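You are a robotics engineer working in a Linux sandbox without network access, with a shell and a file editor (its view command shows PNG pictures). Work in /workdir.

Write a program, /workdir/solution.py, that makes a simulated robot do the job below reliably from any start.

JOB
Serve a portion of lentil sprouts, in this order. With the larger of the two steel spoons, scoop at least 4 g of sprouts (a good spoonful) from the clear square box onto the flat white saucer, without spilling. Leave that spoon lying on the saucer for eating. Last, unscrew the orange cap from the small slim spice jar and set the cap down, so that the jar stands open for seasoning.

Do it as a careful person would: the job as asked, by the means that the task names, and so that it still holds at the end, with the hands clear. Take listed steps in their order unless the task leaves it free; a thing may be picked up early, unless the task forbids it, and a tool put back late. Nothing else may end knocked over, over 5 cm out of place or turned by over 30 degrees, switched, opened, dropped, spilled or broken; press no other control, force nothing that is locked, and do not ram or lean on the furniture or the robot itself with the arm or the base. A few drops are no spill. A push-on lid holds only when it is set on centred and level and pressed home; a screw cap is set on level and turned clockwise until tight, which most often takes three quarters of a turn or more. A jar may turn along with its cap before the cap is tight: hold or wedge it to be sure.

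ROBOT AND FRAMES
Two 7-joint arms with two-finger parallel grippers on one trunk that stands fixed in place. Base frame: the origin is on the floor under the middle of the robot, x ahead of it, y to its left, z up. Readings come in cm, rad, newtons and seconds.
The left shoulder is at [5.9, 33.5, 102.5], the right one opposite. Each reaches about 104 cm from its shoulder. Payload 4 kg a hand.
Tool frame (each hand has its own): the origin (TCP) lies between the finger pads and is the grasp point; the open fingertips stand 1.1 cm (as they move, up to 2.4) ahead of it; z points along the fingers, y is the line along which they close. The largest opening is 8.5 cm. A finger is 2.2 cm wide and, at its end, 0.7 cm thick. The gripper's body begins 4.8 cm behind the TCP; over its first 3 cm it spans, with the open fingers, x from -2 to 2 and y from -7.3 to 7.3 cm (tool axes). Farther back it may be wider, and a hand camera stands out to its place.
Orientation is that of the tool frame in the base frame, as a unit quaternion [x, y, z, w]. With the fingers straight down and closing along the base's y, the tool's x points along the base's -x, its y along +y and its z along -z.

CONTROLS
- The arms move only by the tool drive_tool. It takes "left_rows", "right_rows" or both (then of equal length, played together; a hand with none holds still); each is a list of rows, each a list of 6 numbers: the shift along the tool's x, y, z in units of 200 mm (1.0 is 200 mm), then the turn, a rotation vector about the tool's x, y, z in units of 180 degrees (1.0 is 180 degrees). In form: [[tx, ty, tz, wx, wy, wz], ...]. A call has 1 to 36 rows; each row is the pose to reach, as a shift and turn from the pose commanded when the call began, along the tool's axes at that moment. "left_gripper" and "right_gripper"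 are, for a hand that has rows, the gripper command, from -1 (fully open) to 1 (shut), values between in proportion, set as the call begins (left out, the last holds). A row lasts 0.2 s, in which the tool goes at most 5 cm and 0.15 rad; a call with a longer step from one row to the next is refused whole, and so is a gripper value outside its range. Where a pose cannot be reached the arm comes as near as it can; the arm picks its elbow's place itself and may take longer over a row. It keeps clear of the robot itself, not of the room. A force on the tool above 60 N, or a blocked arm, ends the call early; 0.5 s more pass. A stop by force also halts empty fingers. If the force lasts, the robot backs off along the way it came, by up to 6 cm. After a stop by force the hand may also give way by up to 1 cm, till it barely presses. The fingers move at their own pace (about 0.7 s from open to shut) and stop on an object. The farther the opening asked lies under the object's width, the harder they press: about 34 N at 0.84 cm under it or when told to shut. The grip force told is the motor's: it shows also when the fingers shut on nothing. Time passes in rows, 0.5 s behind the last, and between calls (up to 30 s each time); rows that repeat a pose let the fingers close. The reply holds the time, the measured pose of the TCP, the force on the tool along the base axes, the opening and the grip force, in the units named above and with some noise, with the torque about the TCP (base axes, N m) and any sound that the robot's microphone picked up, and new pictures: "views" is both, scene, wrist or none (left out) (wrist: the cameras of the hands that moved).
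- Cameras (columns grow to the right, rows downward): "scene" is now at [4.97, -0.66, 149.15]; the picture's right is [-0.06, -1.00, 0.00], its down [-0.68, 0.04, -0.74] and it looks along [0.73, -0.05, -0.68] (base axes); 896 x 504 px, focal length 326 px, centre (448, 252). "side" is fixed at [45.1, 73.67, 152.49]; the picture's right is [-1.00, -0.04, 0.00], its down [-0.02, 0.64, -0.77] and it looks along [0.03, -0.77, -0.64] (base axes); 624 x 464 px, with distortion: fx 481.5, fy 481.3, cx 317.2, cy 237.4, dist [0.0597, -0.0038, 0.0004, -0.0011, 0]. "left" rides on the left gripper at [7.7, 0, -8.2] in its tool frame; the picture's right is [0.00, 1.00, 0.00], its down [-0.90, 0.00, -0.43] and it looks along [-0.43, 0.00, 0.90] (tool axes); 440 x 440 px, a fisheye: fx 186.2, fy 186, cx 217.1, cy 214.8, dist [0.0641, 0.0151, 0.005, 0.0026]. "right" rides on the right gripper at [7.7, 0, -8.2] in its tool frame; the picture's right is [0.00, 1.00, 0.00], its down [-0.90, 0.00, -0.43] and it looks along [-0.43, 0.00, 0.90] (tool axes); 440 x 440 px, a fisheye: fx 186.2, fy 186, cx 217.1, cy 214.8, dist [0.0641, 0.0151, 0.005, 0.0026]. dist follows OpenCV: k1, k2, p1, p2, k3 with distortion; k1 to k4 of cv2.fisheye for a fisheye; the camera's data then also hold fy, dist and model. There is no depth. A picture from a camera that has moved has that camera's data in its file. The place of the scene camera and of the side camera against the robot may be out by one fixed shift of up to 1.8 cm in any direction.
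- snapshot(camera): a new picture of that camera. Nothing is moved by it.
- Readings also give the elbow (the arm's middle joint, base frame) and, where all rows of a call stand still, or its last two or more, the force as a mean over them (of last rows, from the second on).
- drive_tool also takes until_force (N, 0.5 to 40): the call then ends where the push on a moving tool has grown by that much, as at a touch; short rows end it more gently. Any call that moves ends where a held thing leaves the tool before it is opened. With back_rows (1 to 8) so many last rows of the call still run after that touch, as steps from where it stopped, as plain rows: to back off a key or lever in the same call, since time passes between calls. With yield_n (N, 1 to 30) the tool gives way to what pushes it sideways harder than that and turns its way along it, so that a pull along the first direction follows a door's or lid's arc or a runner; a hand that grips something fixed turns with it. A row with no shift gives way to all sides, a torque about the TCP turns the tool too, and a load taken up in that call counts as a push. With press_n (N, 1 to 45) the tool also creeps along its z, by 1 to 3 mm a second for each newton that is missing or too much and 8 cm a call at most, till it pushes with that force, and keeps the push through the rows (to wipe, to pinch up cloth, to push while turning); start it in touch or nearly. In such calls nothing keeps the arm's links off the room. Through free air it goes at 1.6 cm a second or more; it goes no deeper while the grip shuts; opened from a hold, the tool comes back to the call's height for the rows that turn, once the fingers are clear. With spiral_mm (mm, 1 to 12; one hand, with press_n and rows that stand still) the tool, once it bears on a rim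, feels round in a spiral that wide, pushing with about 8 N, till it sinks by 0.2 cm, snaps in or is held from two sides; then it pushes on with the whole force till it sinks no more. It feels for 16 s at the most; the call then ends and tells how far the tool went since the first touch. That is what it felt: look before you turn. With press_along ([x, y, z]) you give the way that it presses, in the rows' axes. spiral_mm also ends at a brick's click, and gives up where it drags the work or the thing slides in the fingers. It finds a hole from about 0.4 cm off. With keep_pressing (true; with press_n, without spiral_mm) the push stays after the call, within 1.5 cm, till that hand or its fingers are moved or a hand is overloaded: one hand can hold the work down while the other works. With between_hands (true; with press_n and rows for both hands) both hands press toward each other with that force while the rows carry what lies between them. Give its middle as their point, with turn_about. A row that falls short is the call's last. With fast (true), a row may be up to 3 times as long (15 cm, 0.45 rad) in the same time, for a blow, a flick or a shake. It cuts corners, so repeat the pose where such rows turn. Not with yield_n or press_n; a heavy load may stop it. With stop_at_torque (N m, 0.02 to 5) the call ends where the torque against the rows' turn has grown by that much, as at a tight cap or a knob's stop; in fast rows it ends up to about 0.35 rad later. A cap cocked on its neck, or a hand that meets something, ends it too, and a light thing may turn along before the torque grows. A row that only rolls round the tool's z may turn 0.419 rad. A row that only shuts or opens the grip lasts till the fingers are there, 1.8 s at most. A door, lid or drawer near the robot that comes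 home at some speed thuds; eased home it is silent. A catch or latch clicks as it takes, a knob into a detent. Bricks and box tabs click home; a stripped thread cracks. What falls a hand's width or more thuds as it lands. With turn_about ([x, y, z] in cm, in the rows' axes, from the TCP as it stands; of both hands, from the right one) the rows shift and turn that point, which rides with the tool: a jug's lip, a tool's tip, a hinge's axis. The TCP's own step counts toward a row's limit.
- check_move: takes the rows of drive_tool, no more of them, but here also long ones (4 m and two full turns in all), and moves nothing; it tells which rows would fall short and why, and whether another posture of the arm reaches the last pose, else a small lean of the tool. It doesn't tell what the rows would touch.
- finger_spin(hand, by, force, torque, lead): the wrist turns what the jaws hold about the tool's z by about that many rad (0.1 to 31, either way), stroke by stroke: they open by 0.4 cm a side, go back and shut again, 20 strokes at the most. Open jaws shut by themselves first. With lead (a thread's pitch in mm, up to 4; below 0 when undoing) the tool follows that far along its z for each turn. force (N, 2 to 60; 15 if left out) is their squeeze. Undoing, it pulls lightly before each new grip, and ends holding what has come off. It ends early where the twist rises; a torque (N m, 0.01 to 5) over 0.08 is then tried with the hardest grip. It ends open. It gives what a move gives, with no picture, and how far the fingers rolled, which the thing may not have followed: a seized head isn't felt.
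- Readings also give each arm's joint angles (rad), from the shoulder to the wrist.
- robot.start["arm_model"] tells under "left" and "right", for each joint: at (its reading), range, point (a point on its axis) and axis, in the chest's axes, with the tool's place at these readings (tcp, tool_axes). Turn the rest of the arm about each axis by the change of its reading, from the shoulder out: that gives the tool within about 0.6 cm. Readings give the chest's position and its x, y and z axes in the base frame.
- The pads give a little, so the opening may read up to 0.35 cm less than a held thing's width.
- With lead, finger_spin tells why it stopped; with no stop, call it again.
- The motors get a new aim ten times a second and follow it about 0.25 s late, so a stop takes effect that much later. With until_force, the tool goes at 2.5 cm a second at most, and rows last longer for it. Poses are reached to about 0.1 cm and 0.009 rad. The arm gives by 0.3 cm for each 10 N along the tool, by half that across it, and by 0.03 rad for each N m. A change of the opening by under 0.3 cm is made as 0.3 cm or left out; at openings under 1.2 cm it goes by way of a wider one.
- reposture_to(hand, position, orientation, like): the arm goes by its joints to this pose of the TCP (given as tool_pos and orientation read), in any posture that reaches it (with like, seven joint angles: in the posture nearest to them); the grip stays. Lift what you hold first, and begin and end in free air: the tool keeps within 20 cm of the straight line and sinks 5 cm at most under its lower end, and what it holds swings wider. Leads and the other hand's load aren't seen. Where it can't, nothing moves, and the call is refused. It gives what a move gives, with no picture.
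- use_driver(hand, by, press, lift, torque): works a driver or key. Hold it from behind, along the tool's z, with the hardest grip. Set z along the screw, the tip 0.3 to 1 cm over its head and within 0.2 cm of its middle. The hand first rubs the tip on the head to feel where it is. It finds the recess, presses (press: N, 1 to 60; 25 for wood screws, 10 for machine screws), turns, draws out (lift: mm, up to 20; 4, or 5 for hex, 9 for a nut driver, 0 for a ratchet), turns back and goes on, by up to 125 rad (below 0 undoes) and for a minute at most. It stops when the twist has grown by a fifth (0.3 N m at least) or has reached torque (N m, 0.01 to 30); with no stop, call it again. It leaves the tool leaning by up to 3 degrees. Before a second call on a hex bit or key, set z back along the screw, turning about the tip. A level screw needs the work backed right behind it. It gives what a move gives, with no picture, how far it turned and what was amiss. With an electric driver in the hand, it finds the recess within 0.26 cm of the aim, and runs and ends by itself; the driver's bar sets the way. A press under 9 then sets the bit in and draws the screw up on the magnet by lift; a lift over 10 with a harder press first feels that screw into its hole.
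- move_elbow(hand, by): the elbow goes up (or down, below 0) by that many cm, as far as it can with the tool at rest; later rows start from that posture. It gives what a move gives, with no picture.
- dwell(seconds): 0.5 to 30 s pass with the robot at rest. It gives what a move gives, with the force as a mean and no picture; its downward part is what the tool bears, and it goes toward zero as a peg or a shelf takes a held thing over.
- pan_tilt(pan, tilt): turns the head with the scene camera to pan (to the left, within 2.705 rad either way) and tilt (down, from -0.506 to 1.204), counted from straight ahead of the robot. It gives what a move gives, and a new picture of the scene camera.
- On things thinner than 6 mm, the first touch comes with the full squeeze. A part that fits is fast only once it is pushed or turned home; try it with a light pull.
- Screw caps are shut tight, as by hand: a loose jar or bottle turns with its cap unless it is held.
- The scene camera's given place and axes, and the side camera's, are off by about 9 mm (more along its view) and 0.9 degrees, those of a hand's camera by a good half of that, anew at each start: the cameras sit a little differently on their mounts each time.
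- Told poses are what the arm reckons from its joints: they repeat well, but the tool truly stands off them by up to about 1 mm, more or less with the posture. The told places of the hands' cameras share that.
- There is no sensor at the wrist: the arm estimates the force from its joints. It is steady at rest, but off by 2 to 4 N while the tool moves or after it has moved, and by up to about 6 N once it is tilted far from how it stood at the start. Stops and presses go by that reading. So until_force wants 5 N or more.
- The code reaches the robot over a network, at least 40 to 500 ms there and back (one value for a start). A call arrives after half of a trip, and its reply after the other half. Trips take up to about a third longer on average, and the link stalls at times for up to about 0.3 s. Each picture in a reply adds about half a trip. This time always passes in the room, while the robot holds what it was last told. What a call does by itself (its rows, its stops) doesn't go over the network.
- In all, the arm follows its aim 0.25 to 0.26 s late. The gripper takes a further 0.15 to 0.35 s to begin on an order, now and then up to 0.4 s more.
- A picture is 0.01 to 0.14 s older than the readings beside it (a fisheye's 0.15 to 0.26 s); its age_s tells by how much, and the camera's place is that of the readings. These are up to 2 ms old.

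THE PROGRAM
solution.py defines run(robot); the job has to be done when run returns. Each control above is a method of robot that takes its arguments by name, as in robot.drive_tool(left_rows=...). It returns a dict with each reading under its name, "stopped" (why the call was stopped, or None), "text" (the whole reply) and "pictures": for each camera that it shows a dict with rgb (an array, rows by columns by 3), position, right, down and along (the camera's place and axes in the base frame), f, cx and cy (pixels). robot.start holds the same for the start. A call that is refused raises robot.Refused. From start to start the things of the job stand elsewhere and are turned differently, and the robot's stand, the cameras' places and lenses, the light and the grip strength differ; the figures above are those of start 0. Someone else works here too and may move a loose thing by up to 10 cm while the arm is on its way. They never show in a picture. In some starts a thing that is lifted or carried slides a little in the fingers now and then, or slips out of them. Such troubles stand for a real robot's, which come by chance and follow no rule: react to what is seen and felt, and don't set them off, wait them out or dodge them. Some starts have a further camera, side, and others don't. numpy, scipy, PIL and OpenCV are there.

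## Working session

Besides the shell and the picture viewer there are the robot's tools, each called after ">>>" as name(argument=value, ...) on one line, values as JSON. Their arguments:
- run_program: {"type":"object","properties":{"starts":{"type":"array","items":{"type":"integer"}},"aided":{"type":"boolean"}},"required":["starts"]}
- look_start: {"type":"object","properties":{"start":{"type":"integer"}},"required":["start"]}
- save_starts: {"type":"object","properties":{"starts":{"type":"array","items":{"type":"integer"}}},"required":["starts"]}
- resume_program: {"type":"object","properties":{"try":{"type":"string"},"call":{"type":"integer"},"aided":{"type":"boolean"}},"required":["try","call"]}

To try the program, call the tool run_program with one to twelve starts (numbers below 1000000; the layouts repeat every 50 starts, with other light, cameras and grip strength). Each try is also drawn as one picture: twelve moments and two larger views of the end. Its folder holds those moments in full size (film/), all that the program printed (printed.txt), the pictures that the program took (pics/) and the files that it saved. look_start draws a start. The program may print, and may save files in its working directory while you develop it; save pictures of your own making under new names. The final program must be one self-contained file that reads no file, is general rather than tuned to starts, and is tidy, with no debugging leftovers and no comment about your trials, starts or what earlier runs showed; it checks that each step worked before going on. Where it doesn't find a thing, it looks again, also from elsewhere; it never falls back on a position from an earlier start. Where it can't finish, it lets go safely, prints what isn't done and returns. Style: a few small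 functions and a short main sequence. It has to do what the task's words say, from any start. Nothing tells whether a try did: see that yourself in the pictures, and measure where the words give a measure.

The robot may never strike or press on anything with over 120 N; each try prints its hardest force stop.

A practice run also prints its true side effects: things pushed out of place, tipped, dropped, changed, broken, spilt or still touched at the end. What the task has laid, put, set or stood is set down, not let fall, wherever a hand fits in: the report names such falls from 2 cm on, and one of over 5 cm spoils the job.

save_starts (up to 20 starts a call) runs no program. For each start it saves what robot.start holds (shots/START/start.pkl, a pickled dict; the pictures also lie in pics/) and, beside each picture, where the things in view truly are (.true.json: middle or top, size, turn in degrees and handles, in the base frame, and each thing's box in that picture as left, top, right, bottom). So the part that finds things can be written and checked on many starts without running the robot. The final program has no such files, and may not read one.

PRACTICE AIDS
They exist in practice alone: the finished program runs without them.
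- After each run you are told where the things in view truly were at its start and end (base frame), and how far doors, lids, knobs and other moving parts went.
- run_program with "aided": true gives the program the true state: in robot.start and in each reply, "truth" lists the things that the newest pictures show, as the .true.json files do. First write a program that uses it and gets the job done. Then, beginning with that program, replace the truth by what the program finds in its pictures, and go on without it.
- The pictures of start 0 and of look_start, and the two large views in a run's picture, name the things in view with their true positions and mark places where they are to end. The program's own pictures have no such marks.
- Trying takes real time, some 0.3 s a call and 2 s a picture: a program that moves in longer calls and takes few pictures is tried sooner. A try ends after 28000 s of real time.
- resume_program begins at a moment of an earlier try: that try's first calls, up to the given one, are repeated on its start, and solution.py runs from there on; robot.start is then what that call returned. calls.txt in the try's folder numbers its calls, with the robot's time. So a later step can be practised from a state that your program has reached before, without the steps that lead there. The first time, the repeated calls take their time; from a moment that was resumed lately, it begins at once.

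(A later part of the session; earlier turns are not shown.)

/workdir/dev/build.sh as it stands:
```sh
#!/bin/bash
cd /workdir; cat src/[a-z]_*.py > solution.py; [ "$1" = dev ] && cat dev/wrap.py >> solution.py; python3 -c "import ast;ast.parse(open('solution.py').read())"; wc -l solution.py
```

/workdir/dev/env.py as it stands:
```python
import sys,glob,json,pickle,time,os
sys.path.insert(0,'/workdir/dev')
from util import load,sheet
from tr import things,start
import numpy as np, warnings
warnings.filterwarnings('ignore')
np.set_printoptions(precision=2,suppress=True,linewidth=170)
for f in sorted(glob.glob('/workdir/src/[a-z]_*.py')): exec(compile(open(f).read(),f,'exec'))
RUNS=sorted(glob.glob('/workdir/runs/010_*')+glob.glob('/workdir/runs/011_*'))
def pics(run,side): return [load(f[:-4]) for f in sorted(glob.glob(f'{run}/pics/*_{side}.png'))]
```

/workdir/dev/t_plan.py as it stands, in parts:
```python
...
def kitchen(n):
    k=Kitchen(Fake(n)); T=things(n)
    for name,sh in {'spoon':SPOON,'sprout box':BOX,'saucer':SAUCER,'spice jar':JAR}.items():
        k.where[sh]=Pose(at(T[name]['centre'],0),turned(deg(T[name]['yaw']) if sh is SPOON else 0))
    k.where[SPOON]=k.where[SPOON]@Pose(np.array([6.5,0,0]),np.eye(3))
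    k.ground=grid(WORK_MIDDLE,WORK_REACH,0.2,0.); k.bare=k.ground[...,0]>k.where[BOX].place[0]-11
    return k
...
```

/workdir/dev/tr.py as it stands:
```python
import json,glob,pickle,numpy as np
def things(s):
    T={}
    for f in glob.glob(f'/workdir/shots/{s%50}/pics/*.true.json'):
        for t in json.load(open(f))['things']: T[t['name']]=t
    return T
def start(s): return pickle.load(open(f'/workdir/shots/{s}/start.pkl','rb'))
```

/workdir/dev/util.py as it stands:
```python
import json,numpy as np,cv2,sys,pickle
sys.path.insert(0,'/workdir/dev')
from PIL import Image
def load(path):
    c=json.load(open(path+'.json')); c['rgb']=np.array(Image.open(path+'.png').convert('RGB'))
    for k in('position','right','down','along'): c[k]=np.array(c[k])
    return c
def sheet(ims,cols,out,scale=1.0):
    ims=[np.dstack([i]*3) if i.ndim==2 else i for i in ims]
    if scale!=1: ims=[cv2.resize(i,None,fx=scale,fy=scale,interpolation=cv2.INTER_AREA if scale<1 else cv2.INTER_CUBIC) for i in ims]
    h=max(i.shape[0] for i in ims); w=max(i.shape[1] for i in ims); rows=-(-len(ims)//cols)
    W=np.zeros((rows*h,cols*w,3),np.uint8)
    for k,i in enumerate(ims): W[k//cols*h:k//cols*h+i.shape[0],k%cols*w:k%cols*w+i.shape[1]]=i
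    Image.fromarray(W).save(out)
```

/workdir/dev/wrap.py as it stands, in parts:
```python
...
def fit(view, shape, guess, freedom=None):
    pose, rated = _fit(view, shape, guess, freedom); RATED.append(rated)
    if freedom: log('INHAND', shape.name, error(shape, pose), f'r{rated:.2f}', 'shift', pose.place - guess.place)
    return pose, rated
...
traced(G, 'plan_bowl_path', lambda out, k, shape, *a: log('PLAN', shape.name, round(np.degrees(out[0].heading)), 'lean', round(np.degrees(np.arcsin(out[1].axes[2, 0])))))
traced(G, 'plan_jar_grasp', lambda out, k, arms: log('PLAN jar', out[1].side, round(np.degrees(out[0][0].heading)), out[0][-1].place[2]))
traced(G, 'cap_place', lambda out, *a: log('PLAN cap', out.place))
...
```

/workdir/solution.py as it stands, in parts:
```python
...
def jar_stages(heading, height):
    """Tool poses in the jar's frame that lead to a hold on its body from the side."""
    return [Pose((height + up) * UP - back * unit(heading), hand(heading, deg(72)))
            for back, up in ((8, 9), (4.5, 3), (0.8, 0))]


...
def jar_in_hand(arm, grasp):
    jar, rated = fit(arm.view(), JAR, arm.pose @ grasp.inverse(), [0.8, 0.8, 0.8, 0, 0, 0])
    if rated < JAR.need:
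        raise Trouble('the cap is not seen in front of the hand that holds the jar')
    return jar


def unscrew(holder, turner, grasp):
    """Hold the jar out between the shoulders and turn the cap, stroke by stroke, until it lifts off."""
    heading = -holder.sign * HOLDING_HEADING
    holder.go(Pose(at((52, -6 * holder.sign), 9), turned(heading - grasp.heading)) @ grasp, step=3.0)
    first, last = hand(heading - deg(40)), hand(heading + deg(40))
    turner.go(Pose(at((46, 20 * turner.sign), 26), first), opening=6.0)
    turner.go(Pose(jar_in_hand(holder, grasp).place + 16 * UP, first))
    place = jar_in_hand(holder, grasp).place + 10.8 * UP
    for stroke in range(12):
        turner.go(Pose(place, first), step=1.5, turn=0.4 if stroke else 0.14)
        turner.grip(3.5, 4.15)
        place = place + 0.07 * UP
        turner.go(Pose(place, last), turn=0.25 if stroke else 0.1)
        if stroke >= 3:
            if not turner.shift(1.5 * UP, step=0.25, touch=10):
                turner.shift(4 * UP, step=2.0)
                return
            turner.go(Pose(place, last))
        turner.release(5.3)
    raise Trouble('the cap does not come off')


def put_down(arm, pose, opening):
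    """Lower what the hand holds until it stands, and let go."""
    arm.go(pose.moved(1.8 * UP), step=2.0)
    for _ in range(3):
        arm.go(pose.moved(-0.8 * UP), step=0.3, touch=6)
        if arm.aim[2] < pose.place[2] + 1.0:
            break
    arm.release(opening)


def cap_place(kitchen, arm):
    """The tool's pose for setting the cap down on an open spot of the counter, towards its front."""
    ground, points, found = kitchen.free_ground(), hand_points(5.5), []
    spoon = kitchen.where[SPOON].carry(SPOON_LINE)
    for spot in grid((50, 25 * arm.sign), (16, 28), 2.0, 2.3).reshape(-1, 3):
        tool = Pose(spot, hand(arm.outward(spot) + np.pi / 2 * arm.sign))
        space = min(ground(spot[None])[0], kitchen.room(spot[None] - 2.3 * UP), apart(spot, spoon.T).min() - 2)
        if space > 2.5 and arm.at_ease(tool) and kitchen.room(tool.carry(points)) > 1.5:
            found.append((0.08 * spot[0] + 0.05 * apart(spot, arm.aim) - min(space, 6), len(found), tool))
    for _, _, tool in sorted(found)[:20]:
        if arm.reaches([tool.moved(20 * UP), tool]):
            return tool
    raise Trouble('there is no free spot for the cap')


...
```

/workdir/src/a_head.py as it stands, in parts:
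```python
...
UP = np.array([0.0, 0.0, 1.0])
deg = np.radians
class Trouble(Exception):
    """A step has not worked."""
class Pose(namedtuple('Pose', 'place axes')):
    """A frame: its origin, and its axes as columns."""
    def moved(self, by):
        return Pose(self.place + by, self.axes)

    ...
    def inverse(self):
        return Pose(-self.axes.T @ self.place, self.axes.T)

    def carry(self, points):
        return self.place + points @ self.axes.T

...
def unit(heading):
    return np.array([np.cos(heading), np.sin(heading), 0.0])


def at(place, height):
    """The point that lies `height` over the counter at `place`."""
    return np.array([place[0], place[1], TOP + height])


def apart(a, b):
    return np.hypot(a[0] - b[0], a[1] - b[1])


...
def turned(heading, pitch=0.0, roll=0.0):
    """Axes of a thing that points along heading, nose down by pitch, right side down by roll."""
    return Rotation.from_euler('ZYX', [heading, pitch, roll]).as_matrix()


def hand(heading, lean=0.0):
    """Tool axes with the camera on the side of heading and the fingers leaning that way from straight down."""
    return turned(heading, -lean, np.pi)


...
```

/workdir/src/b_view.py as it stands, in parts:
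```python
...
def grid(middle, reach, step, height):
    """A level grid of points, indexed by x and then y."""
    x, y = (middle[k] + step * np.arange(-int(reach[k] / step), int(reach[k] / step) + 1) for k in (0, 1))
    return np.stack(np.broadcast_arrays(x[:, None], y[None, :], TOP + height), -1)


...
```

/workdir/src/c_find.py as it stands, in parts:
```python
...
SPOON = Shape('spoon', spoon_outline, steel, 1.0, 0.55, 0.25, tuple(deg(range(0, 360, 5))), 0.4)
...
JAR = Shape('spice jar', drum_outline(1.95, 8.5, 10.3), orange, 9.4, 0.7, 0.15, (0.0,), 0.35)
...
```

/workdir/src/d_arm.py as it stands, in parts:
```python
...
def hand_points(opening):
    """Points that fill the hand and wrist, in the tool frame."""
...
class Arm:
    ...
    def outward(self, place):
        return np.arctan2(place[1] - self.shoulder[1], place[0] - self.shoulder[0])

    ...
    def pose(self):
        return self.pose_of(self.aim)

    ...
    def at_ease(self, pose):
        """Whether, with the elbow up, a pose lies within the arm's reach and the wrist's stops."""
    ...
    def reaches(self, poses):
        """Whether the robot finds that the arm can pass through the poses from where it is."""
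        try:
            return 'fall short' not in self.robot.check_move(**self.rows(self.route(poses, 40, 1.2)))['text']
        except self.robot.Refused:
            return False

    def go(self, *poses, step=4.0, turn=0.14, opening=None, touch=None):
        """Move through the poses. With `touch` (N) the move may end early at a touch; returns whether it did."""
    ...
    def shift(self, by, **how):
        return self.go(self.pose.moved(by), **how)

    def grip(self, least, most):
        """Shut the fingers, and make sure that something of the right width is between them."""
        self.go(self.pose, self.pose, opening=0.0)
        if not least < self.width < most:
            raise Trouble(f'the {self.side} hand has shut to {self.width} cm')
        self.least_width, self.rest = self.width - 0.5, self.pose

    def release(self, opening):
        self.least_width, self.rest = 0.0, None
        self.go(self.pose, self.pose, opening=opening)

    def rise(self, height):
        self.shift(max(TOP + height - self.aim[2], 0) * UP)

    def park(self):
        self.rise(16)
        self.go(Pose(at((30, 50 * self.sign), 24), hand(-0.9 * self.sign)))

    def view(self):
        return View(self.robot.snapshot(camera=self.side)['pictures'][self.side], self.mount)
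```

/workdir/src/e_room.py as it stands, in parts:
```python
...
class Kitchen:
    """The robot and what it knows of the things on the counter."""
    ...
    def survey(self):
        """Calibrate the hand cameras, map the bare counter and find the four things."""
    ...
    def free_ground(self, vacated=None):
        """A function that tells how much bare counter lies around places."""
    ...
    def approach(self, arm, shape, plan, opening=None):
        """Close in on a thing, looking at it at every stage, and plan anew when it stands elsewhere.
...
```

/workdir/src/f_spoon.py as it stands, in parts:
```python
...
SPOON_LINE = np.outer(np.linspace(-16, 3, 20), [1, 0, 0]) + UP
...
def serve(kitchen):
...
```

```bash
cd /workdir && cat > src/g_jar.py <<'EOF'
# ---------------------------------------------------------------- the jar

JAR_OPENING = 6.0
JAR_HELD_OUT = Pose(at((52, 6), 9), turned(deg(75)))    # both arms reach it here; x is the holding hand's way


def jar_stages(heading):
    """Tool poses in the jar's frame that lead to a hold on its body from the side."""
    return [Pose(height * UP - back * unit(heading), hand(heading, deg(72)))
            for back, height in ((8, 13), (4.5, 7), (0.8, 4.3))]


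def plan_jar_grasp(kitchen):
    """The stages that take the jar with the most room to spare."""
    arm, jar, points, found = kitchen.right, kitchen.where[JAR], hand_points(JAR_OPENING), []
    spoon = kitchen.where[SPOON].carry(SPOON_LINE)
    for swing in deg(range(-80, 100, 4)):
        stages = jar_stages(arm.outward(jar.place) + swing)
        tools = [jar @ stage for stage in stages + [stages[-1].moved(9 * UP)]]
        swept = np.vstack([tool.carry(points) for tool in tools[1:3]])
        room = min(kitchen.room(swept, JAR), np.linalg.norm(swept[:, None] - spoon, axis=2).min() - 2)
        if room > -1.5:
            cost = 0.8 * abs(swing - 0.6) - min(room, 2.0) + 1.5 * (not all(map(arm.at_ease, tools)))
            found.append((cost, swing, stages, tools))
    for _, _, stages, tools in sorted(found):
        if arm.reaches(tools):
            return stages, stages
    raise Trouble('the hand finds no way to take the jar')


def jar_in_hand(arm, grasp):
    jar, rated = fit(arm.view(), JAR, arm.pose @ grasp.inverse(), [0.8, 0.8, 0.8, 0, 0, 0])
    if rated < JAR.need:
        raise Trouble('the cap is not seen in front of the hand that holds the jar')
    return jar


def unscrew(holder, turner, grasp):
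    """Hold the jar out between the shoulders and turn the cap, stroke by stroke, until it lifts off."""
    holder.go(JAR_HELD_OUT @ Pose(np.zeros(3), turned(-grasp.heading)) @ grasp, step=3.0)
    first, last = (hand(JAR_HELD_OUT.heading + swing) for swing in deg([-40, 40]))
    turner.go(Pose(JAR_HELD_OUT.place + [-6, 14, 17], first), opening=6.0)
    turner.go(Pose(jar_in_hand(holder, grasp).place + 16 * UP, first))
    place = jar_in_hand(holder, grasp).place + 10.8 * UP
    for stroke in range(12):
        turner.go(Pose(place, first), step=1.5, turn=0.4 if stroke else 0.14)
        turner.grip(3.5, 4.15)
        place = place + 0.07 * UP
        turner.go(Pose(place, last), turn=0.25 if stroke else 0.1)
        if stroke >= 3:
            if not turner.shift(1.5 * UP, step=0.25, touch=10):
                turner.shift(4 * UP, step=2.0)
                return
            turner.go(Pose(place, last))
        turner.release(5.3)
    raise Trouble('the cap does not come off')


def put_down(arm, pose, opening):
    """Lower what the hand holds until it stands, and let go."""
    arm.go(pose.moved(1.8 * UP), step=2.0)
    for _ in range(3):
        arm.go(pose.moved(-0.8 * UP), step=0.3, touch=6)
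        if arm.aim[2] < pose.place[2] + 1.0:
            break
    arm.release(opening)


def cap_place(kitchen):
    """The tool's pose for setting the cap down on an open spot of the counter, towards its front."""
    arm, ground, points, found = kitchen.left, kitchen.free_ground(), hand_points(5.5), []
    spoon = kitchen.where[SPOON].carry(SPOON_LINE)
    for spot in grid((50, 30), (16, 28), 2.0, 2.3).reshape(-1, 3):
        tool = Pose(spot, hand(np.pi / 2))
        space = min(ground(spot[None])[0], kitchen.room(spot[None] - 2.3 * UP), apart(spot, spoon.T).min() - 2)
        if space > 2.5 and arm.at_ease(tool) and kitchen.room(tool.carry(points)) > 1.5:
            found.append((0.1 * spot[0] + 0.05 * apart(spot, arm.aim) - min(space, 6), len(found), tool))
    for _, _, tool in sorted(found)[:20]:
        if arm.reaches([tool.moved(20 * UP), tool]):
            return tool
    raise Trouble('there is no free spot for the cap')


def open_jar(kitchen):
    holder, turner = kitchen.right, kitchen.left
    holder.rise(16)
    stages = kitchen.approach(holder, JAR, lambda: plan_jar_grasp(kitchen), JAR_OPENING)
    home = holder.pose
    grasp = kitchen.where[JAR].inverse() @ home
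    holder.grip(3.8, 4.7)
    holder.shift(9 * UP, step=2.0)
    unscrew(holder, turner, grasp)
    turner.rest = spot = cap_place(kitchen)
    turner.go(spot.moved(20 * UP))
    put_down(turner, spot, 5.5)
    turner.park()
    holder.go(home.moved(9 * UP), step=3.0)
    put_down(holder, home, JAR_OPENING)
    holder.go(*[kitchen.where[JAR] @ stage for stage in stages[1::-1]], step=2.0)
    holder.rise(20)


EOF
sed -i "s/lambda out, k, arms: log('PLAN jar', out\[1\].side, round(np.degrees(out\[0\]\[0\].heading)), out\[0\]\[-1\].place\[2\])/lambda out, k: log('PLAN jar', round(np.degrees(out[0][0].heading)), 'room', round(k.room((k.where[JAR] @ out[0][-1]).carry(hand_points(JAR_OPENING)), JAR), 1))/" dev/wrap.py
cd dev; cat > t_mock.py <<'EOF'
from t_plan import *
import env
class Mock(Fake):
    def __init__(s,n):
        s.start=start(n); s.st={k:v for k,v in s.start.items()}; s.t=0; s.calls=0
        s.P={a:Pose(np.array(s.st[a+'_tool_pos']),Rotation.from_quat(s.st[a+'_orientation']).as_matrix()) for a in('left','right')}; s.n=0
    def dwell(s,**k): pass
    def snapshot(s,camera): return s.start
    def drive_tool(s,**k):
        a='left' if 'left_rows' in k else 'right'; rows=np.array(k[a+'_rows']); assert len(rows)<=36
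        ps=[s.P[a]]+[s.P[a]@Pose(r[:3]*20,Rotation.from_rotvec(r[3:]*np.pi).as_matrix()) for r in rows]
        for p,q in zip(ps,ps[1:]):
            d=p.inverse()@q; w=Rotation.from_matrix(d.axes).as_rotvec()
            assert np.linalg.norm(d.place)<=5 and (np.linalg.norm(w)<=0.15 or (np.linalg.norm(w[:2])<1e-3 and abs(w[2])<=0.419)),(d.place,w)
        s.P[a]=ps[-1]; s.t+=0.2*len(rows)+0.6; s.calls+=1
        s.st[a+'_tool_pos']=ps[-1].place; s.st[a+'_orientation']=Rotation.from_matrix(ps[-1].axes).as_quat()
        g=k.get(a+'_gripper')
        if g is not None: s.st[a+'_grip_width']=(1-g)*4.25 if g<1 else (1.0 if ps[-1].place[2]<93.5 else 4.0)
        s.st['stopped']=None; s.st['text']=''; return s.st
for n in map(int,sys.argv[1:]):
    k0=kitchen(n); r=Mock(n); k=Kitchen(r)
    env.find=lambda views,shape,m,re: k0.where[shape]
    env.fit=lambda v,sh,g,f=None:(g,0.9)
    env.grams_on_saucer=lambda k:k.served+3
    env.calibrate=lambda p,m:(np.zeros(6),0)
    env.bare_counter=lambda v:(k0.ground,k0.bare)
    k.survey(); t1=r.t; serve(k); t2=r.t; open_jar(k); print(n,round(t1),round(t2),round(r.t),r.calls,k.left.aim,k.right.aim)
EOF
python3 t_mock.py 0 3 10 28; ./build.sh dev
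```

```text
0 32 114 185 81 [ 30.   50.  114.   -0.    0.   -0.9] [ 71.55  -7.81 110.     1.18  -0.43   1.22]
3 32 134 206 90 [ 30.   50.  114.   -0.    0.   -0.9] [ 75.29  -7.82 110.     1.09  -0.63   1.05]
10 35 133 205 90 [ 30.   50.  114.   -0.    0.   -0.9] [ 76.56  15.32 110.     1.21  -0.35   1.29]
28 35 116 190 81 [ 30.   50.  114.   -0.    0.   -0.9] [ 63.86   3.53 110.     1.17   0.45   1.94]
897 solution.py
```

>>> run_program(starts=[3,10,13,23,28,36], aided=true)

```text
start 3: the program ran to its end; ended at 277 s after 157 calls; force stops 0; side effects: none; picture: runs/012_start3/film.png
truly, at the start (base frame, cm): spoon middle [45.8, -41.4, 90.9], turned 162.0 degrees; sprout box middle [51.0, -8.9, 93.3], turned -90.0 degrees; saucer middle [47.0, 12.5, 90.9], turned 110.0 degrees; spice jar middle [79.3, -0.9, 95.0], turned 62.0 degrees; lid middle [79.3, -0.9, 99.4], turned 62.0 degrees; tumbler middle [70.0, 33.1, 94.6], turned -90.0 degrees; kitchen scale tare button middle [63.9, -43.7, 91.9], slid to -0.0 (shut 0.0, open 0.2); bottle cap middle [83.4, 24.3, 108.6], turned -70.0 degrees; oil bottle middle [83.4, 24.3, 99.6], turned -70.0 degrees; kitchen scale middle [72.5, -38.2, 90.9], turned -90.0 degrees
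truly, at the end (base frame, cm): spoon middle [42.5, 12.6, 91.9], turned 19.0 degrees; sprout box middle [51.0, -8.9, 93.3], turned -90.0 degrees; saucer middle [47.0, 12.5, 90.9], turned 110.0 degrees; spice jar middle [79.3, -1.0, 95.0], turned 62.0 degrees; box lid middle [95.0, -13.0, 90.5], turned -90.0 degrees; bottle cap middle [83.4, 24.3, 108.6], turned -70.0 degrees; lid middle [42.2, 26.0, 90.9], turned 12.0 degrees; kitchen scale middle [72.5, -38.2, 90.9], turned -90.0 degrees; oil bottle middle [83.4, 24.3, 99.6], turned -70.0 degrees; cupboard lamp switch rocker middle [113.4, -13.0, 114.3], turned to -7.0 degrees (shut -7.0, open 7.0); lentil jar middle [100.0, -33.5, 93.9], turned -90.0 degrees; kitchen scale tare button middle [63.9, -43.7, 91.9], slid to -0.0 (shut 0.0, open 0.2); dial middle [95.0, -45.0, 94.8], turned to 0.0 degrees (shut 0.0, open 355.0); tumbler middle [70.0, 33.1, 94.6], turned -90.0 degrees
truly, parts that move: kitchen scale tare button slides from 0 (shut) to 2 (open) mm: -0 at the start, -0 to -0 on the way, -0 at the end; mill head turns from 0 (shut) to 360 (open) degrees: 0 at the start, 0 to 0 on the way, 0 at the end; top counter drawer slides from 0 (shut) to 475 (open) mm: 0 at the start, 0 to 0 on the way, 0 at the end; kettle switch turns from 0 (shut) to 14 (open) degrees: 0 at the start, 0 to 0 on the way, 0 at the end; right bowl cupboard door turns from 0 (shut) to 108 (open) degrees: 0 at the start, 0 to 0 on the way, 0 at the end; cupboard lamp switch rocker turns from -7 (shut) to 7 (open) degrees: -7 at the start, -7 to -7 on the way, -7 at the end; dial turns from 0 (shut) to 355 (open) degrees: 0 at the start, 0 to 0 on the way, 0 at the end; second counter drawer slides from 0 (shut) to 475 (open) mm: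 0 at the start, 0 to 0 on the way, 0 at the end

start 10: the program ran to its end; ended at 121 s after 62 calls; force stops 0; side effects: spoon tipped; spoon was dropped, not set down; picture: runs/012_start10/film.png
truly, at the start (base frame, cm): spoon middle [76.8, -22.8, 90.9], turned -102.0 degrees; sprout box middle [50.5, -6.7, 93.3], turned 86.0 degrees; saucer middle [47.5, 19.5, 90.9], turned 136.0 degrees; spice jar middle [78.8, 23.0, 95.0], turned 51.0 degrees; kitchen scale tare button middle [68.9, -48.7, 91.9], slid to -0.0 (shut 0.0, open 0.2)
truly, at the end (base frame, cm): spoon middle [63.3, -21.3, 90.8], turned 0.0 degrees; sprout box middle [50.5, -6.7, 93.3], turned 86.0 degrees; saucer middle [47.5, 19.5, 90.9], turned 136.0 degrees; spice jar middle [78.8, 23.0, 95.0], turned 51.0 degrees; kitchen scale tare button middle [68.9, -48.7, 91.9], slid to -0.0 (shut 0.0, open 0.2); kitchen scale middle [77.5, -43.2, 90.9], turned -90.0 degrees; cereal bowl middle [76.0, -63.0, 93.4], turned -90.0 degrees; box lid middle [100.0, -18.0, 90.5], turned -90.0 degrees
truly, parts that move: kitchen scale tare button slides from 0 (shut) to 2 (open) mm: -0 at the start, -0 to -0 on the way, -0 at the end; mill head turns from 0 (shut) to 360 (open) degrees: 0 at the start, 0 to 0 on the way, 0 at the end; top counter drawer slides from 0 (shut) to 475 (open) mm: 0 at the start, 0 to 0 on the way, 0 at the end; dial turns from 0 (shut) to 355 (open) degrees: 0 at the start, 0 to 0 on the way, 0 at the end; cupboard lamp switch rocker turns from -7 (shut) to 7 (open) degrees: -7 at the start, -7 to -7 on the way, -7 at the end
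Not done: the right hand has lost what it held

start 13: the program ran to its end; ended at 68 s after 61 calls; force stops 0; side effects: spoon tipped; spoon is still touched; picture: runs/012_start13/film.png
truly, at the start (base frame, cm): spoon middle [50.2, -8.1, 90.9], turned -171.0 degrees; sprout box middle [43.5, 7.3, 93.3], turned 174.0 degrees; saucer middle [47.7, 30.7, 90.9], turned 6.0 degrees; spice jar middle [62.9, 18.0, 95.0], turned -16.0 degrees; lid middle [62.9, 18.0, 99.4], turned -16.0 degrees
truly, at the end (base frame, cm): spoon middle [50.1, -7.8, 91.4], turned -178.0 degrees; sprout box middle [43.5, 7.3, 93.3], turned 174.0 degrees; saucer middle [47.7, 30.7, 90.9], turned 6.0 degrees; spice jar middle [62.9, 18.0, 95.0], turned -16.0 degrees; lid middle [62.9, 18.0, 99.4], turned -16.0 degrees; kitchen scale middle [67.5, -38.2, 90.9], turned -90.0 degrees; tumbler middle [59.6, 45.0, 94.6], turned -90.0 degrees; kitchen scale tare button middle [58.9, -43.7, 91.9], slid to -0.0 (shut 0.0, open 0.2); box lid middle [90.0, -13.0, 90.5], turned -90.0 degrees; teaspoon middle [57.6, 55.0, 90.7], turned 10.0 degrees; oil bottle middle [78.4, 24.3, 99.6], turned -70.0 degrees; mill head middle [68.6, 61.0, 102.1], turned to 0.0 degrees (shut 0.0, open 360.0); top counter drawer middle [52.7, 53.0, 77.8], slid to 0.0 (shut 0.0, open 47.5); pepper mill middle [68.6, 61.0, 95.1], turned -90.0 degrees; bottle cap middle [78.4, 24.3, 108.6], turned -70.0 degrees
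truly, parts that move: mill head turns from 0 (shut) to 360 (open) degrees: 0 at the start, 0 to 0 on the way, 0 at the end; top counter drawer slides from 0 (shut) to 475 (open) mm: 0 at the start, 0 to 0 on the way, 0 at the end; kitchen scale tare button slides from 0 (shut) to 2 (open) mm: -0 at the start, -0 to -0 on the way, -0 at the end; kettle switch turns from 0 (shut) to 14 (open) degrees: 0 at the start, 0 to 0 on the way, 0 at the end; dial turns from 0 (shut) to 355 (open) degrees: 0 at the start, 0 to 0 on the way, 0 at the end
Not done: the right hand has shut to 0.29 cm

start 23: the program ran to its end; ended at 70 s after 57 calls; force stops 0; side effects: spoon tipped; spoon is still touched; picture: runs/012_start23/film.png
truly, at the start (base frame, cm): spoon middle [65.4, -18.0, 90.9], turned 138.0 degrees; sprout box middle [50.0, 3.0, 93.3], turned -90.0 degrees; saucer middle [53.6, 21.6, 90.9], turned 90.0 degrees; spice jar middle [61.0, 34.0, 95.0], turned 127.0 degrees; lid middle [61.0, 34.0, 99.4], turned 127.0 degrees; kitchen scale tare button middle [68.9, -43.7, 91.9], slid to -0.0 (shut 0.0, open 0.2); cereal bowl middle [76.0, -58.0, 93.4], turned -90.0 degrees; sponge middle [70.0, -74.5, 91.6]; kitchen scale middle [77.5, -38.2, 90.9], turned -90.0 degrees; tumbler middle [69.0, 45.0, 94.6], turned -90.0 degrees
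truly, at the end (base frame, cm): spoon middle [65.6, -17.8, 91.4], turned 131.0 degrees; sprout box middle [50.0, 3.0, 93.3], turned -90.0 degrees; saucer middle [53.6, 21.6, 90.9], turned 90.0 degrees; spice jar middle [61.0, 34.0, 95.0], turned 127.0 degrees; kitchen scale middle [77.5, -38.2, 90.9], turned -90.0 degrees; kitchen scale tare button middle [68.9, -43.7, 91.9], slid to -0.0 (shut 0.0, open 0.2); box lid middle [100.0, -13.0, 90.5], turned -90.0 degrees; lid middle [61.0, 34.0, 99.4], turned 127.0 degrees; cereal bowl middle [76.0, -58.0, 93.4], turned -90.0 degrees; lentil jar middle [105.0, -33.5, 93.9], turned -90.0 degrees; jar lid middle [105.0, -33.5, 97.4], turned -90.0 degrees; kitchen timer middle [100.0, -45.0, 91.7], turned -90.0 degrees; dial middle [100.0, -45.0, 94.8], turned to 0.0 degrees (shut 0.0, open 355.0); tumbler middle [69.0, 45.0, 94.6], turned -90.0 degrees
truly, parts that move: kitchen scale tare button slides from 0 (shut) to 2 (open) mm: -0 at the start, -0 to -0 on the way, -0 at the end; mill head turns from 0 (shut) to 360 (open) degrees: 0 at the start, 0 to 0 on the way, 0 at the end; top counter drawer slides from 0 (shut) to 475 (open) mm: 0 at the start, 0 to 0 on the way, 0 at the end; dial turns from 0 (shut) to 355 (open) degrees: 0 at the start, 0 to 0 on the way, 0 at the end
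Not done: the right hand has shut to 0.27 cm

start 28: the program ran to its end; ended at 77 s after 41 calls; force stops 0; side effects: none; picture: runs/012_start28/film.png
truly, at the start (base frame, cm): spoon middle [65.0, -16.0, 90.9], turned 18.0 degrees; sprout box middle [48.0, 3.0, 93.3], turned -90.0 degrees; saucer middle [53.5, 25.9, 90.9], turned -129.0 degrees; spice jar middle [61.0, 11.0, 95.0], turned 4.0 degrees; lid middle [61.0, 11.0, 99.4], turned 4.0 degrees; tumbler middle [67.0, 45.0, 94.6], turned -90.0 degrees; kitchen scale tare button middle [68.9, -43.7, 91.9], slid to -0.0 (shut 0.0, open 0.2)
truly, at the end (base frame, cm): spoon middle [56.0, -15.0, 90.9], turned 25.0 degrees; sprout box middle [48.0, 3.0, 93.3], turned -90.0 degrees; saucer middle [53.5, 25.9, 90.9], turned -129.0 degrees; spice jar middle [61.0, 11.0, 95.0], turned 4.0 degrees; lid middle [61.0, 11.0, 99.4], turned 4.0 degrees; kitchen scale tare button middle [68.9, -43.7, 91.9], slid to -0.0 (shut 0.0, open 0.2); kitchen scale middle [77.5, -38.2, 90.9], turned -90.0 degrees; tumbler middle [67.0, 45.0, 94.6], turned -90.0 degrees; teaspoon middle [65.0, 55.0, 90.7], turned 10.0 degrees
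truly, parts that move: kitchen scale tare button slides from 0 (shut) to 2 (open) mm: -0 at the start, -0 to -0 on the way, -0 at the end; mill head turns from 0 (shut) to 360 (open) degrees: 0 at the start, 0 to 0 on the way, 0 at the end; top counter drawer slides from 0 (shut) to 475 (open) mm: 0 at the start, 0 to 0 on the way, 0 at the end
Not done: the right hand has lost what it held

start 36: the program ran to its end; ended at 275 s after 143 calls; force stops 0; side effects: none; picture: runs/012_start36/film.png
truly, at the start (base frame, cm): spoon middle [36.8, -26.3, 90.9], turned 150.0 degrees; sprout box middle [46.0, 1.8, 93.3], turned -90.0 degrees; saucer middle [47.0, 25.0, 90.9], turned -4.0 degrees; spice jar middle [68.5, 17.3, 95.0], turned 68.0 degrees; lid middle [68.5, 17.3, 99.4], turned 68.0 degrees
truly, at the end (base frame, cm): spoon middle [42.8, 24.5, 91.9], turned 26.0 degrees; sprout box middle [46.0, 1.8, 93.3], turned -90.0 degrees; saucer middle [47.0, 25.0, 90.9], turned -4.0 degrees; spice jar middle [68.7, 17.3, 95.0], turned 67.0 degrees; bottle cap middle [78.4, 29.3, 108.6], turned -70.0 degrees; oil bottle middle [78.4, 29.3, 99.6], turned -70.0 degrees; lid middle [37.8, 35.8, 90.9], turned 2.0 degrees; box lid middle [90.0, -8.0, 90.5], turned -90.0 degrees; tumbler middle [65.0, 43.8, 94.6], turned -90.0 degrees; fruit dish middle [92.5, 36.3, 93.8], turned -90.0 degrees; lemon middle [95.5, 34.3, 95.8], turned 50.0 degrees; lemon middle [91.3, 39.7, 95.8], turned -10.0 degrees; teaspoon middle [63.0, 53.8, 90.7], turned 10.0 degrees; top counter drawer middle [52.7, 58.0, 77.8], slid to 0.0 (shut 0.0, open 47.5)
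truly, parts that move: top counter drawer slides from 0 (shut) to 475 (open) mm: 0 at the start, 0 to 0 on the way, 0 at the end; kitchen scale tare button slides from 0 (shut) to 2 (open) mm: -0 at the start, -0 to -0 on the way, -0 at the end; mill head turns from 0 (shut) to 360 (open) degrees: 0 at the start, 0 to 0 on the way, 0 at the end; kettle switch turns from 0 (shut) to 14 (open) degrees: 0 at the start, 0 to 0 on the way, 0 at the end; dial turns from 0 (shut) to 355 (open) degrees: 0 at the start, 0 to 0 on the way, 0 at the end; kettle lid turns from 0 (shut) to 82 (open) degrees: -0 at the start, -0 to -0 on the way, -0 at the end; right bowl cupboard door turns from 0 (shut) to 108 (open) degrees: 0 at the start, 0 to 0 on the way, 0 at the end; second counter drawer slides from 0 (shut) to 475 (open) mm: 0 at the start, 0 to 0 on the way, 0 at the end
```

```bash
cd /workdir; for s in 10 28; do echo == $s; grep -v -e 'go l' runs/012_start$s/log.txt | cut -c1-190 | tail -n +7| tail -32; done; for s in 13 23; do echo == $s; grep -v -e 'go l' runs/012_start$s/log.txt | cut -c1-170 | tail -9|head -8; done
```

```text
== 10
 28  55.0   go r 15 [ 29.97 -49.96 113.99] w 8.5 F [-1. -3. -1.] Tz 0.05 q [0.04 1.58 1.47] el 144  
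 35  73.3   go r 7 [ 50.03 -41.94 111.01] w 8.5 F [-4.  1.  0.] Tz -0.14 q [-0.47  1.66  1.96] el 141  
 38  78.1   go r 15 [ 39.   -23.98 111.04] w 8.5 F [-3. -1.  0.] Tz 0.14 q [ 0.19  1.07 -0.48] el 144  
 41  82.3   go r 12 [ 51.98 -10.01 110.94] w 8.5 F [-2. -3.  0.] Tz 0.04 q [-0.05  1.66 -1.43] el 139  
 43  83.4 CAL [ 0.17 -0.3   0.67] [-0.58  0.08 -0.28] 194
 44  85.2   go r 2 [ 51.97 -10.01 110.96] w 8.5 F [-2. -3.  0.] Tz 0.06 q [-0.05  1.65 -1.43] el 139  
 45  89.0   go r 15 [ 30.01 -49.97 113.99] w 8.5 F [ 0. -2.  1.] Tz 0.03 q [0.06 1.59 1.44] el 144  
 45  89.0 SEARCH spoon true [76.8, -22.8, 90.9] y-102.0 t0 err [-0.51 -0.35  0.  ] 1deg
 45  89.0 SURVEY sprout box true [50.5, -6.7, 93.3] y86.0 t0 err [-0.06 -0.09  0.  ]
 45  89.0 SURVEY saucer true [47.5, 19.5, 90.9] y136.0 t0 err [ 0.02 -0.1   0.  ]
 45  89.0 SURVEY spice jar true [78.8, 23.0, 99.4] y51.0 t0 err [0.09 0.12 0.  ]
 45  89.0 SURVEY spoon true [76.8, -22.8, 90.9] y-102.0 t0 err [-0.51 -0.35  0.  ] 1deg
 45  89.0 PLAN spoon [-8.5  -0.39  2.75] [ 0.    0.2  -0.98] (array([ 70., -24.,  90.]), 8)
 46 102.6   go r 22 [ 76.31 -21.13 101.72] w 2.81 F [-1. -1.  0.] Tz 0.11 q [-0.66  1.62 -1.78] el 125  
 47 102.6 LOOK spoon off 0.8 true [76.8, -22.8, 90.9] y-102.0 t0 err [0.03 0.19 0.  ] 1deg r0.51 n7
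 48 105.5   go r 5 [ 76.9  -20.54  95.28] w 2.81 F [ 1. -0.  1.] Tz -0.02 q [-0.65  1.44 -1.74] el 124  
 49 105.5 LOOK spoon off 9.2 true [84.9, -18.4, 90.9] y-104.0 t17 err [-0.22 -0.08  0.  ] 0deg r0.56 n7
 50 107.9   go r 3 [ 76.92 -20.55 101.84] w 2.81 F [-3. -1. -0.] Tz 0.12 q [-0.65  1.66 -1.83] el 124  
 50 107.9 PLAN spoon [-7.85 -0.99  3.2 ] [-0.25  0.38 -0.89] (array([ 66., -24.,  90.]), 9)
 51 109.7   go r 4 [ 84.05 -16.91 102.22] w 2.81 F [-1. -0. -0.] Tz 0.07 q [-0.79  1.3  -1.75] el 125  
 52 109.7 LOOK spoon off 0.3 true [84.9, -18.4, 90.9] y-104.0 t17 err [-0.07  0.08  0.  ] -1deg r1.03 n1
 53 111.4   go r 5 [ 84.24 -16.69  95.73] w 2.81 F [-3. -2.  2.] Tz 0.14 q [-0.8   1.12 -1.67] el 124  
 54 111.4 LOOK spoon off 0.1 true [84.9, -18.4, 90.9] y-104.0 t17 err [-0.08  0.03  0.  ] -0deg r0.71 n1
 55 112.8   go r 3 [ 84.23 -16.82  93.27] w 2.81 F [-2. -1.  2.] Tz 0.1 q [-0.81  1.06 -1.63] el 124  
 56 112.8 LOOK spoon off 0.1 true [84.9, -18.4, 90.9] y-104.0 t17 err [-0.1   0.02  0.  ] -0deg r0.75 n1
 57 114.8   go r 3 [ 84.23 -16.81  93.26] w 0.82 F [-1. -1.  2.] Tz 0.07 q [-0.81  1.06 -1.63] el 124  
 58 116.5   go r 6 [ 84.19 -16.82 102.18] w 0.82 F [-0.  0.  1.] Tz 0.06 q [-0.76  1.29 -1.76] el 125  
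 59 116.5 INHAND spoon true [84.8, -18.4, 99.8] y-105.0 t17 err [-0.22  0.04  0.1 ] 1deg r0.74 shift [-0.23  0.02  0.  ]
 60 121.0   go r 21 [ 59.94 -25.6  102.22] w 0.0 F [ 0. -2. -1.] Tz 0.07 q [-0.59  1.88  0.23] el 131 stopped in row 19 (right hand): the held thing left the tool; the commanded pose is now 
 60 121.0 TEXT time: 121.0 | left_tool_pos: [29.97, 50.01, 113.99] | left_orientation: [0.9, -0.435, 0.0, 0.001] | left_wrist_force: [-0.5, -0.7, 0.6] | left_torque: [0.08, -0.18, -0.17] | l
 60 121.0 TROUBLE the right hand has lost what it held
 60 121.0 END {'spoon': ([63.3, -21.3, 90.8], 0.0, 175), 'sprout box': ([50.5, -6.7, 93.3], 86.0, 0), 'saucer': ([47.5, 19.5, 90.9], 136.0, 0), 'spice jar': ([78.8, 23.0, 95.0], 51.0, 0), 'l
== 28
 25  47.3 CAL [0.27 0.52 0.89] [-0.15  0.09  0.05] 209
 25  47.3 SURVEY sprout box true [48.0, 3.0, 93.3] y-90.0 t0 err [-0.09 -0.38  0.  ]
 25  47.3 SURVEY saucer true [53.5, 25.9, 90.9] y-129.0 t0 err [-0.06 -0.04  0.  ]
 25  47.3 SURVEY spice jar true [61.0, 11.0, 99.4] y4.0 t0 err [-0.02  0.1   0.  ]
 25  47.3 SURVEY spoon true [65.0, -16.0, 90.9] y18.0 t0 err [-0.07  0.03  0.  ] -0deg
 25  47.3 PLAN spoon [-9.97  0.    2.63] [ 0.48 -0.   -0.88] None
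 26  61.0   go r 14 [ 61.6  -17.03 101.68] w 2.88 F [-1.  0.  1.] Tz -0.03 q [ 0.07  0.64 -0.02] el 142  
 27  61.0 LOOK spoon off 0.1 true [65.0, -16.0, 90.9] y18.0 t0 err [-0.11 -0.03  0.  ] -1deg r0.95 n1
 28  63.1   go r 5 [ 61.57 -17.11  95.12] w 2.88 F [1. 0. 0.] Tz 0.01 q [ 0.09  0.45 -0.04] el 141  
 29  63.1 LOOK spoon off inf true [57.1, -15.4, 90.9] y21.0 t17 err [ 7.79 -0.63  0.  ] -4deg r0.19 n7
 30  65.9   go r 3 [ 61.64 -17.08 101.69] w 2.88 F [-1.  2.  1.] Tz -0.03 q [ 0.07  0.64 -0.03] el 142  
 31  65.9 LOOK spoon off 8.4 true [57.1, -15.4, 90.9] y21.0 t17 err [-0.43 -0.08  0.  ] -1deg r0.87 n7
 31  65.9 PLAN spoon [-9.97  0.    2.63] [ 0.48 -0.   -0.88] None
 32  69.1   go r 4 [ 53.46 -16.71 101.66] w 2.88 F [ 0.  2. -2.] Tz -0.04 q [ 0.05  0.58 -0.01] el 144  
 33  69.1 LOOK spoon off 0.3 true [57.1, -15.4, 90.9] y21.0 t17 err [-0.12 -0.05  0.  ] -1deg r1.09 n1
 34  71.2   go r 5 [ 53.69 -16.64  95.11] w 2.88 F [1. 1. 0.] Tz -0.01 q [ 0.1   0.35 -0.07] el 143  
 35  71.2 LOOK spoon off 0.1 true [57.1, -15.4, 90.9] y21.0 t17 err [-0.16 -0.05  0.  ] -1deg r1.09 n1
 36  72.9   go r 3 [ 53.67 -16.71  92.64] w 2.88 F [ 0. -0.  0.] Tz 0.21 q [ 0.12  0.27 -0.07] el 142  
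 37  72.9 LOOK spoon off 0.1 true [57.1, -15.4, 90.9] y21.0 t17 err [-0.19 -0.03  0.  ] -1deg r1.06 n1
 38  75.2   go r 3 [ 53.68 -16.71  92.69] w 0.99 F [1. 0. 2.] Tz 0.13 q [ 0.12  0.27 -0.07] el 142  
 39  76.7   go r 6 [ 53.66 -16.64 100.88] w 0.0 F [ 1.  0. -1.] Tz -0.07 q [ 0.06  0.54 -0.02] el 144 stopped in row 5 (right hand): the held thing left the tool; the commanded pose is now t
 39  76.7 TEXT time: 76.7 | left_tool_pos: [30.0, 49.97, 113.99] | left_orientation: [0.901, -0.434, 0.0, 0.0] | left_wrist_force: [1.4, -0.3, -0.2] | left_torque: [0.12, 0.12, 0.07] | left_
 39  76.7 TROUBLE the right hand has lost what it held
 39  76.7 END {'spoon': ([56.0, -15.0, 90.9], 25.0, 14), 'sprout box': ([48.0, 3.0, 93.3], -90.0, 0), 'saucer': ([53.5, 25.9, 90.9], -129.0, 0), 'spice jar': ([61.0, 11.0, 95.0], 4.0, 0), 'l
== 13
 26  61.0   go r 30 [ 52.32  -7.25 101.36] w 2.77 F [ 0. -0.  0.] Tz 0.09 q [0.52 1.47 2.13] el 135  
 27  61.0 LOOK spoon off 0.5 true [50.2, -8.1, 90.9] y-171.0 t0 err [0.03 0.17 0.  ] 1deg r0.46 n7
 28  63.9   go r 5 [52.23 -7.58 94.84] w 2.77 F [-2.  1.  0.] Tz 0.1 q [0.56 1.31 2.1 ] el 134  
 29  63.9 LOOK spoon off 0.1 true [50.2, -8.1, 90.9] y-171.0 t0 err [0.   0.15 0.  ] 1deg r0.61 n1
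 30  65.3   go r 3 [52.23 -7.58 92.39] w 2.77 F [-1.  1.  0.] Tz 0.04 q [0.58 1.24 2.08] el 133  
 31  65.3 LOOK spoon off 0.1 true [50.2, -8.1, 90.9] y-171.0 t0 err [-0.02  0.11  0.  ] 1deg r0.61 n1
 32  67.5   go r 3 [52.23 -7.58 92.39] w 0.29 F [-2.  2.  1.] Tz 0.04 q [0.58 1.24 2.08] el 133  
 32  67.5 TROUBLE the right hand has shut to 0.29 cm
== 23
 26  63.6   go r 24 [ 67.13 -19.62 101.38] w 2.81 F [-2.  2.  1.] Tz -0.31 q [0.73 1.73 1.63] el 127  
 27  63.6 LOOK spoon off 0.0 true [65.4, -18.0, 90.9] y138.0 t0 err [ 0.24 -0.3   0.  ] 1deg r0.98 n1
 28  65.5   go r 5 [ 67.16 -19.69  94.81] w 2.81 F [-1. -0.  1.] Tz -0.04 q [0.72 1.55 1.57] el 126  
 29  65.5 LOOK spoon off 0.1 true [65.4, -18.0, 90.9] y138.0 t0 err [ 0.16 -0.23  0.  ] 0deg r0.98 n1
 30  67.0   go r 3 [ 67.08 -19.52  92.42] w 2.81 F [ 0. -1.  2.] Tz 0.08 q [0.76 1.5  1.52] el 125  
 31  67.0 LOOK spoon off 0.1 true [65.4, -18.0, 90.9] y138.0 t0 err [ 0.19 -0.26  0.  ] 1deg r1.01 n1
 32  69.4   go r 3 [ 67.07 -19.52  92.46] w 0.27 F [-0.  1.  5.] Tz -0.03 q [0.76 1.5  1.52] el 125  
 32  69.4 TROUBLE the right hand has shut to 0.27 cm
```

```bash
cd /workdir && ls runs/012_start13/film runs/012_start13/pics | tr '\n' ' ' | cut -c1-900; cd dev; python3 - <<'EOF'
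from env import *
ims=[]
for s,k in ((13,-1),(23,-1),(28,-1),(10,-2),(10,-1),(3,6)):
    P=pics(f'/workdir/runs/012_start{s}','right'); ims.append(cv2.resize(P[k]['rgb'][70:370,120:320],None,fx=1.3,fy=1.3,interpolation=cv2.INTER_CUBIC))
sheet(ims,6,'/tmp/a.png',1.0)
EOF
grep -e 'w [01]\.' -e INHAND -e PLAN -e GRAMS ../runs/012_start3/log.txt | cut -c1-150 | head -8;  grep -e INHAND -e PLAN -e GRAMS -e CAL -e SURVEY ../runs/012_start36/log.txt | cut -c1-150
```

```text
runs/012_start13/film: 00_0s.png 01_5s.png 02_10s.png 03_10s.png 04_18s.png 05_23s.png 06_36s.png 07_41s.png 08_51s.png 09_61s.png 10_67s.png 11_68s.png  runs/012_start13/pics: 000_left.json 000_left.png 000_right.json 000_right.png 000_scene.json 000_scene.png 000_side.json 000_side.png 007_scene.json 007_scene.png 010_left.json 010_left.png 014_left.json 014_left.png 018_left.json 018_left.png 024_right.json 024_right.png 028_right.json 028_right.png 032_right.json 032_right.png 065_right.json 065_right.png 067_right.json 067_right.png 069_right.json 069_right.png 
 25  41.8 PLAN spoon [-8.06 -0.07  2.58] [-0.24  0.04 -0.97] (array([ 54., -44.,  90.]), -37)
 32  63.5   go r 3 [ 47.4  -41.87  92.63] w 0.96 F [-0. -2.  3.] Tz 0.09 q [0.12 0.63 2.76] el 143  
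 33  65.4   go r 6 [ 47.43 -41.86 101.59] w 0.96 F [-1. -0. -2.] Tz 0.0 q [0.09 0.93 2.79] el 144  
 34  65.4 INHAND spoon true [45.9, -41.3, 99.8] y157.0 t11 err [ 0.25 -0.03  0.1 ] 1deg r0.00 shift [-0.08  0.74  0.  ]
 35  72.2   go r 30 [ 47.94 -39.4  101.57] w 0.96 F [-1. -3.  0.] Tz -0.18 q [-0.34  1.56 -0.32] el 140  
 36  74.2   go r 7 [ 47.94 -39.39  92.65] w 0.96 F [ 1. -2.  2.] Tz 0.18 q [-0.4   1.33 -0.24] el 138  
 38  77.6 PLAN spoon [-9.97  0.    2.63] [ 0.48 -0.   -0.88] None
 45  85.2   go r 3 [ 46.41 -38.16  92.66] w 1.01 F [-0. -0.  2.] Tz 0.12 q [ 0.53  0.45 -1.3 ] el 143  
 14  24.6 CAL [0.27 0.29 0.1 ] [-0.04 -0.6   0.02] 216
 25  44.0 CAL [-0.49  0.36 -0.07] [-0.21 -0.14  0.62] 235
 25  44.0 SURVEY sprout box true [46.0, 1.8, 93.3] y-90.0 t0 err [-0.04 -0.56  0.  ]
 25  44.0 SURVEY saucer true [47.0, 25.0, 90.9] y-4.0 t0 err [-0.04 -0.02  0.  ]
 25  44.0 SURVEY spice jar true [68.5, 17.3, 99.4] y68.0 t0 err [-0.02 -0.02  0.  ]
 25  44.0 SURVEY spoon true [36.8, -26.3, 90.9] y150.0 t0 err [-0.04 -0.06  0.  ] 1deg
 25  44.0 PLAN spoon [-9.97  0.    2.63] [ 0.48 -0.   -0.88] None
 34  69.0 INHAND spoon true [36.9, -26.3, 99.8] y150.0 t0 err [0.19 0.06 0.1 ] 1deg r0.80 shift [ 0.24 -0.1   0.  ]
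 34  69.0 PLAN sprout box 41 lean -13
 41  84.6 PLAN saucer 25 lean 33
 49 104.2 GRAMS 3.7 area 12.3
 50 105.9 PLAN sprout box 41 lean -13
 57 120.3 PLAN saucer 25 lean 33
 65 139.9 GRAMS 5.39 area 18.0
 66 141.6 PLAN sprout box 41 lean -13
 73 156.2 PLAN saucer 25 lean 33
 81 175.9 GRAMS 6.11 area 20.4
 82 177.6 PLAN saucer 25 lean 21
 91 190.0 PLAN jar 75 room 3.6
102 208.5 INHAND spice jar true [52.0, 6.2, 108.4] y67.0 t0 err [ 0.25  0.14 -0.39] r0.94 shift [ 0.25  0.34 -0.39]
104 210.8 INHAND spice jar true [52.0, 6.2, 108.4] y67.0 t0 err [ 0.19 -0.03 -0.3 ] r0.96 shift [ 0.19  0.17 -0.3 ]
121 246.0 PLAN cap [38.  36.  92.3]
```

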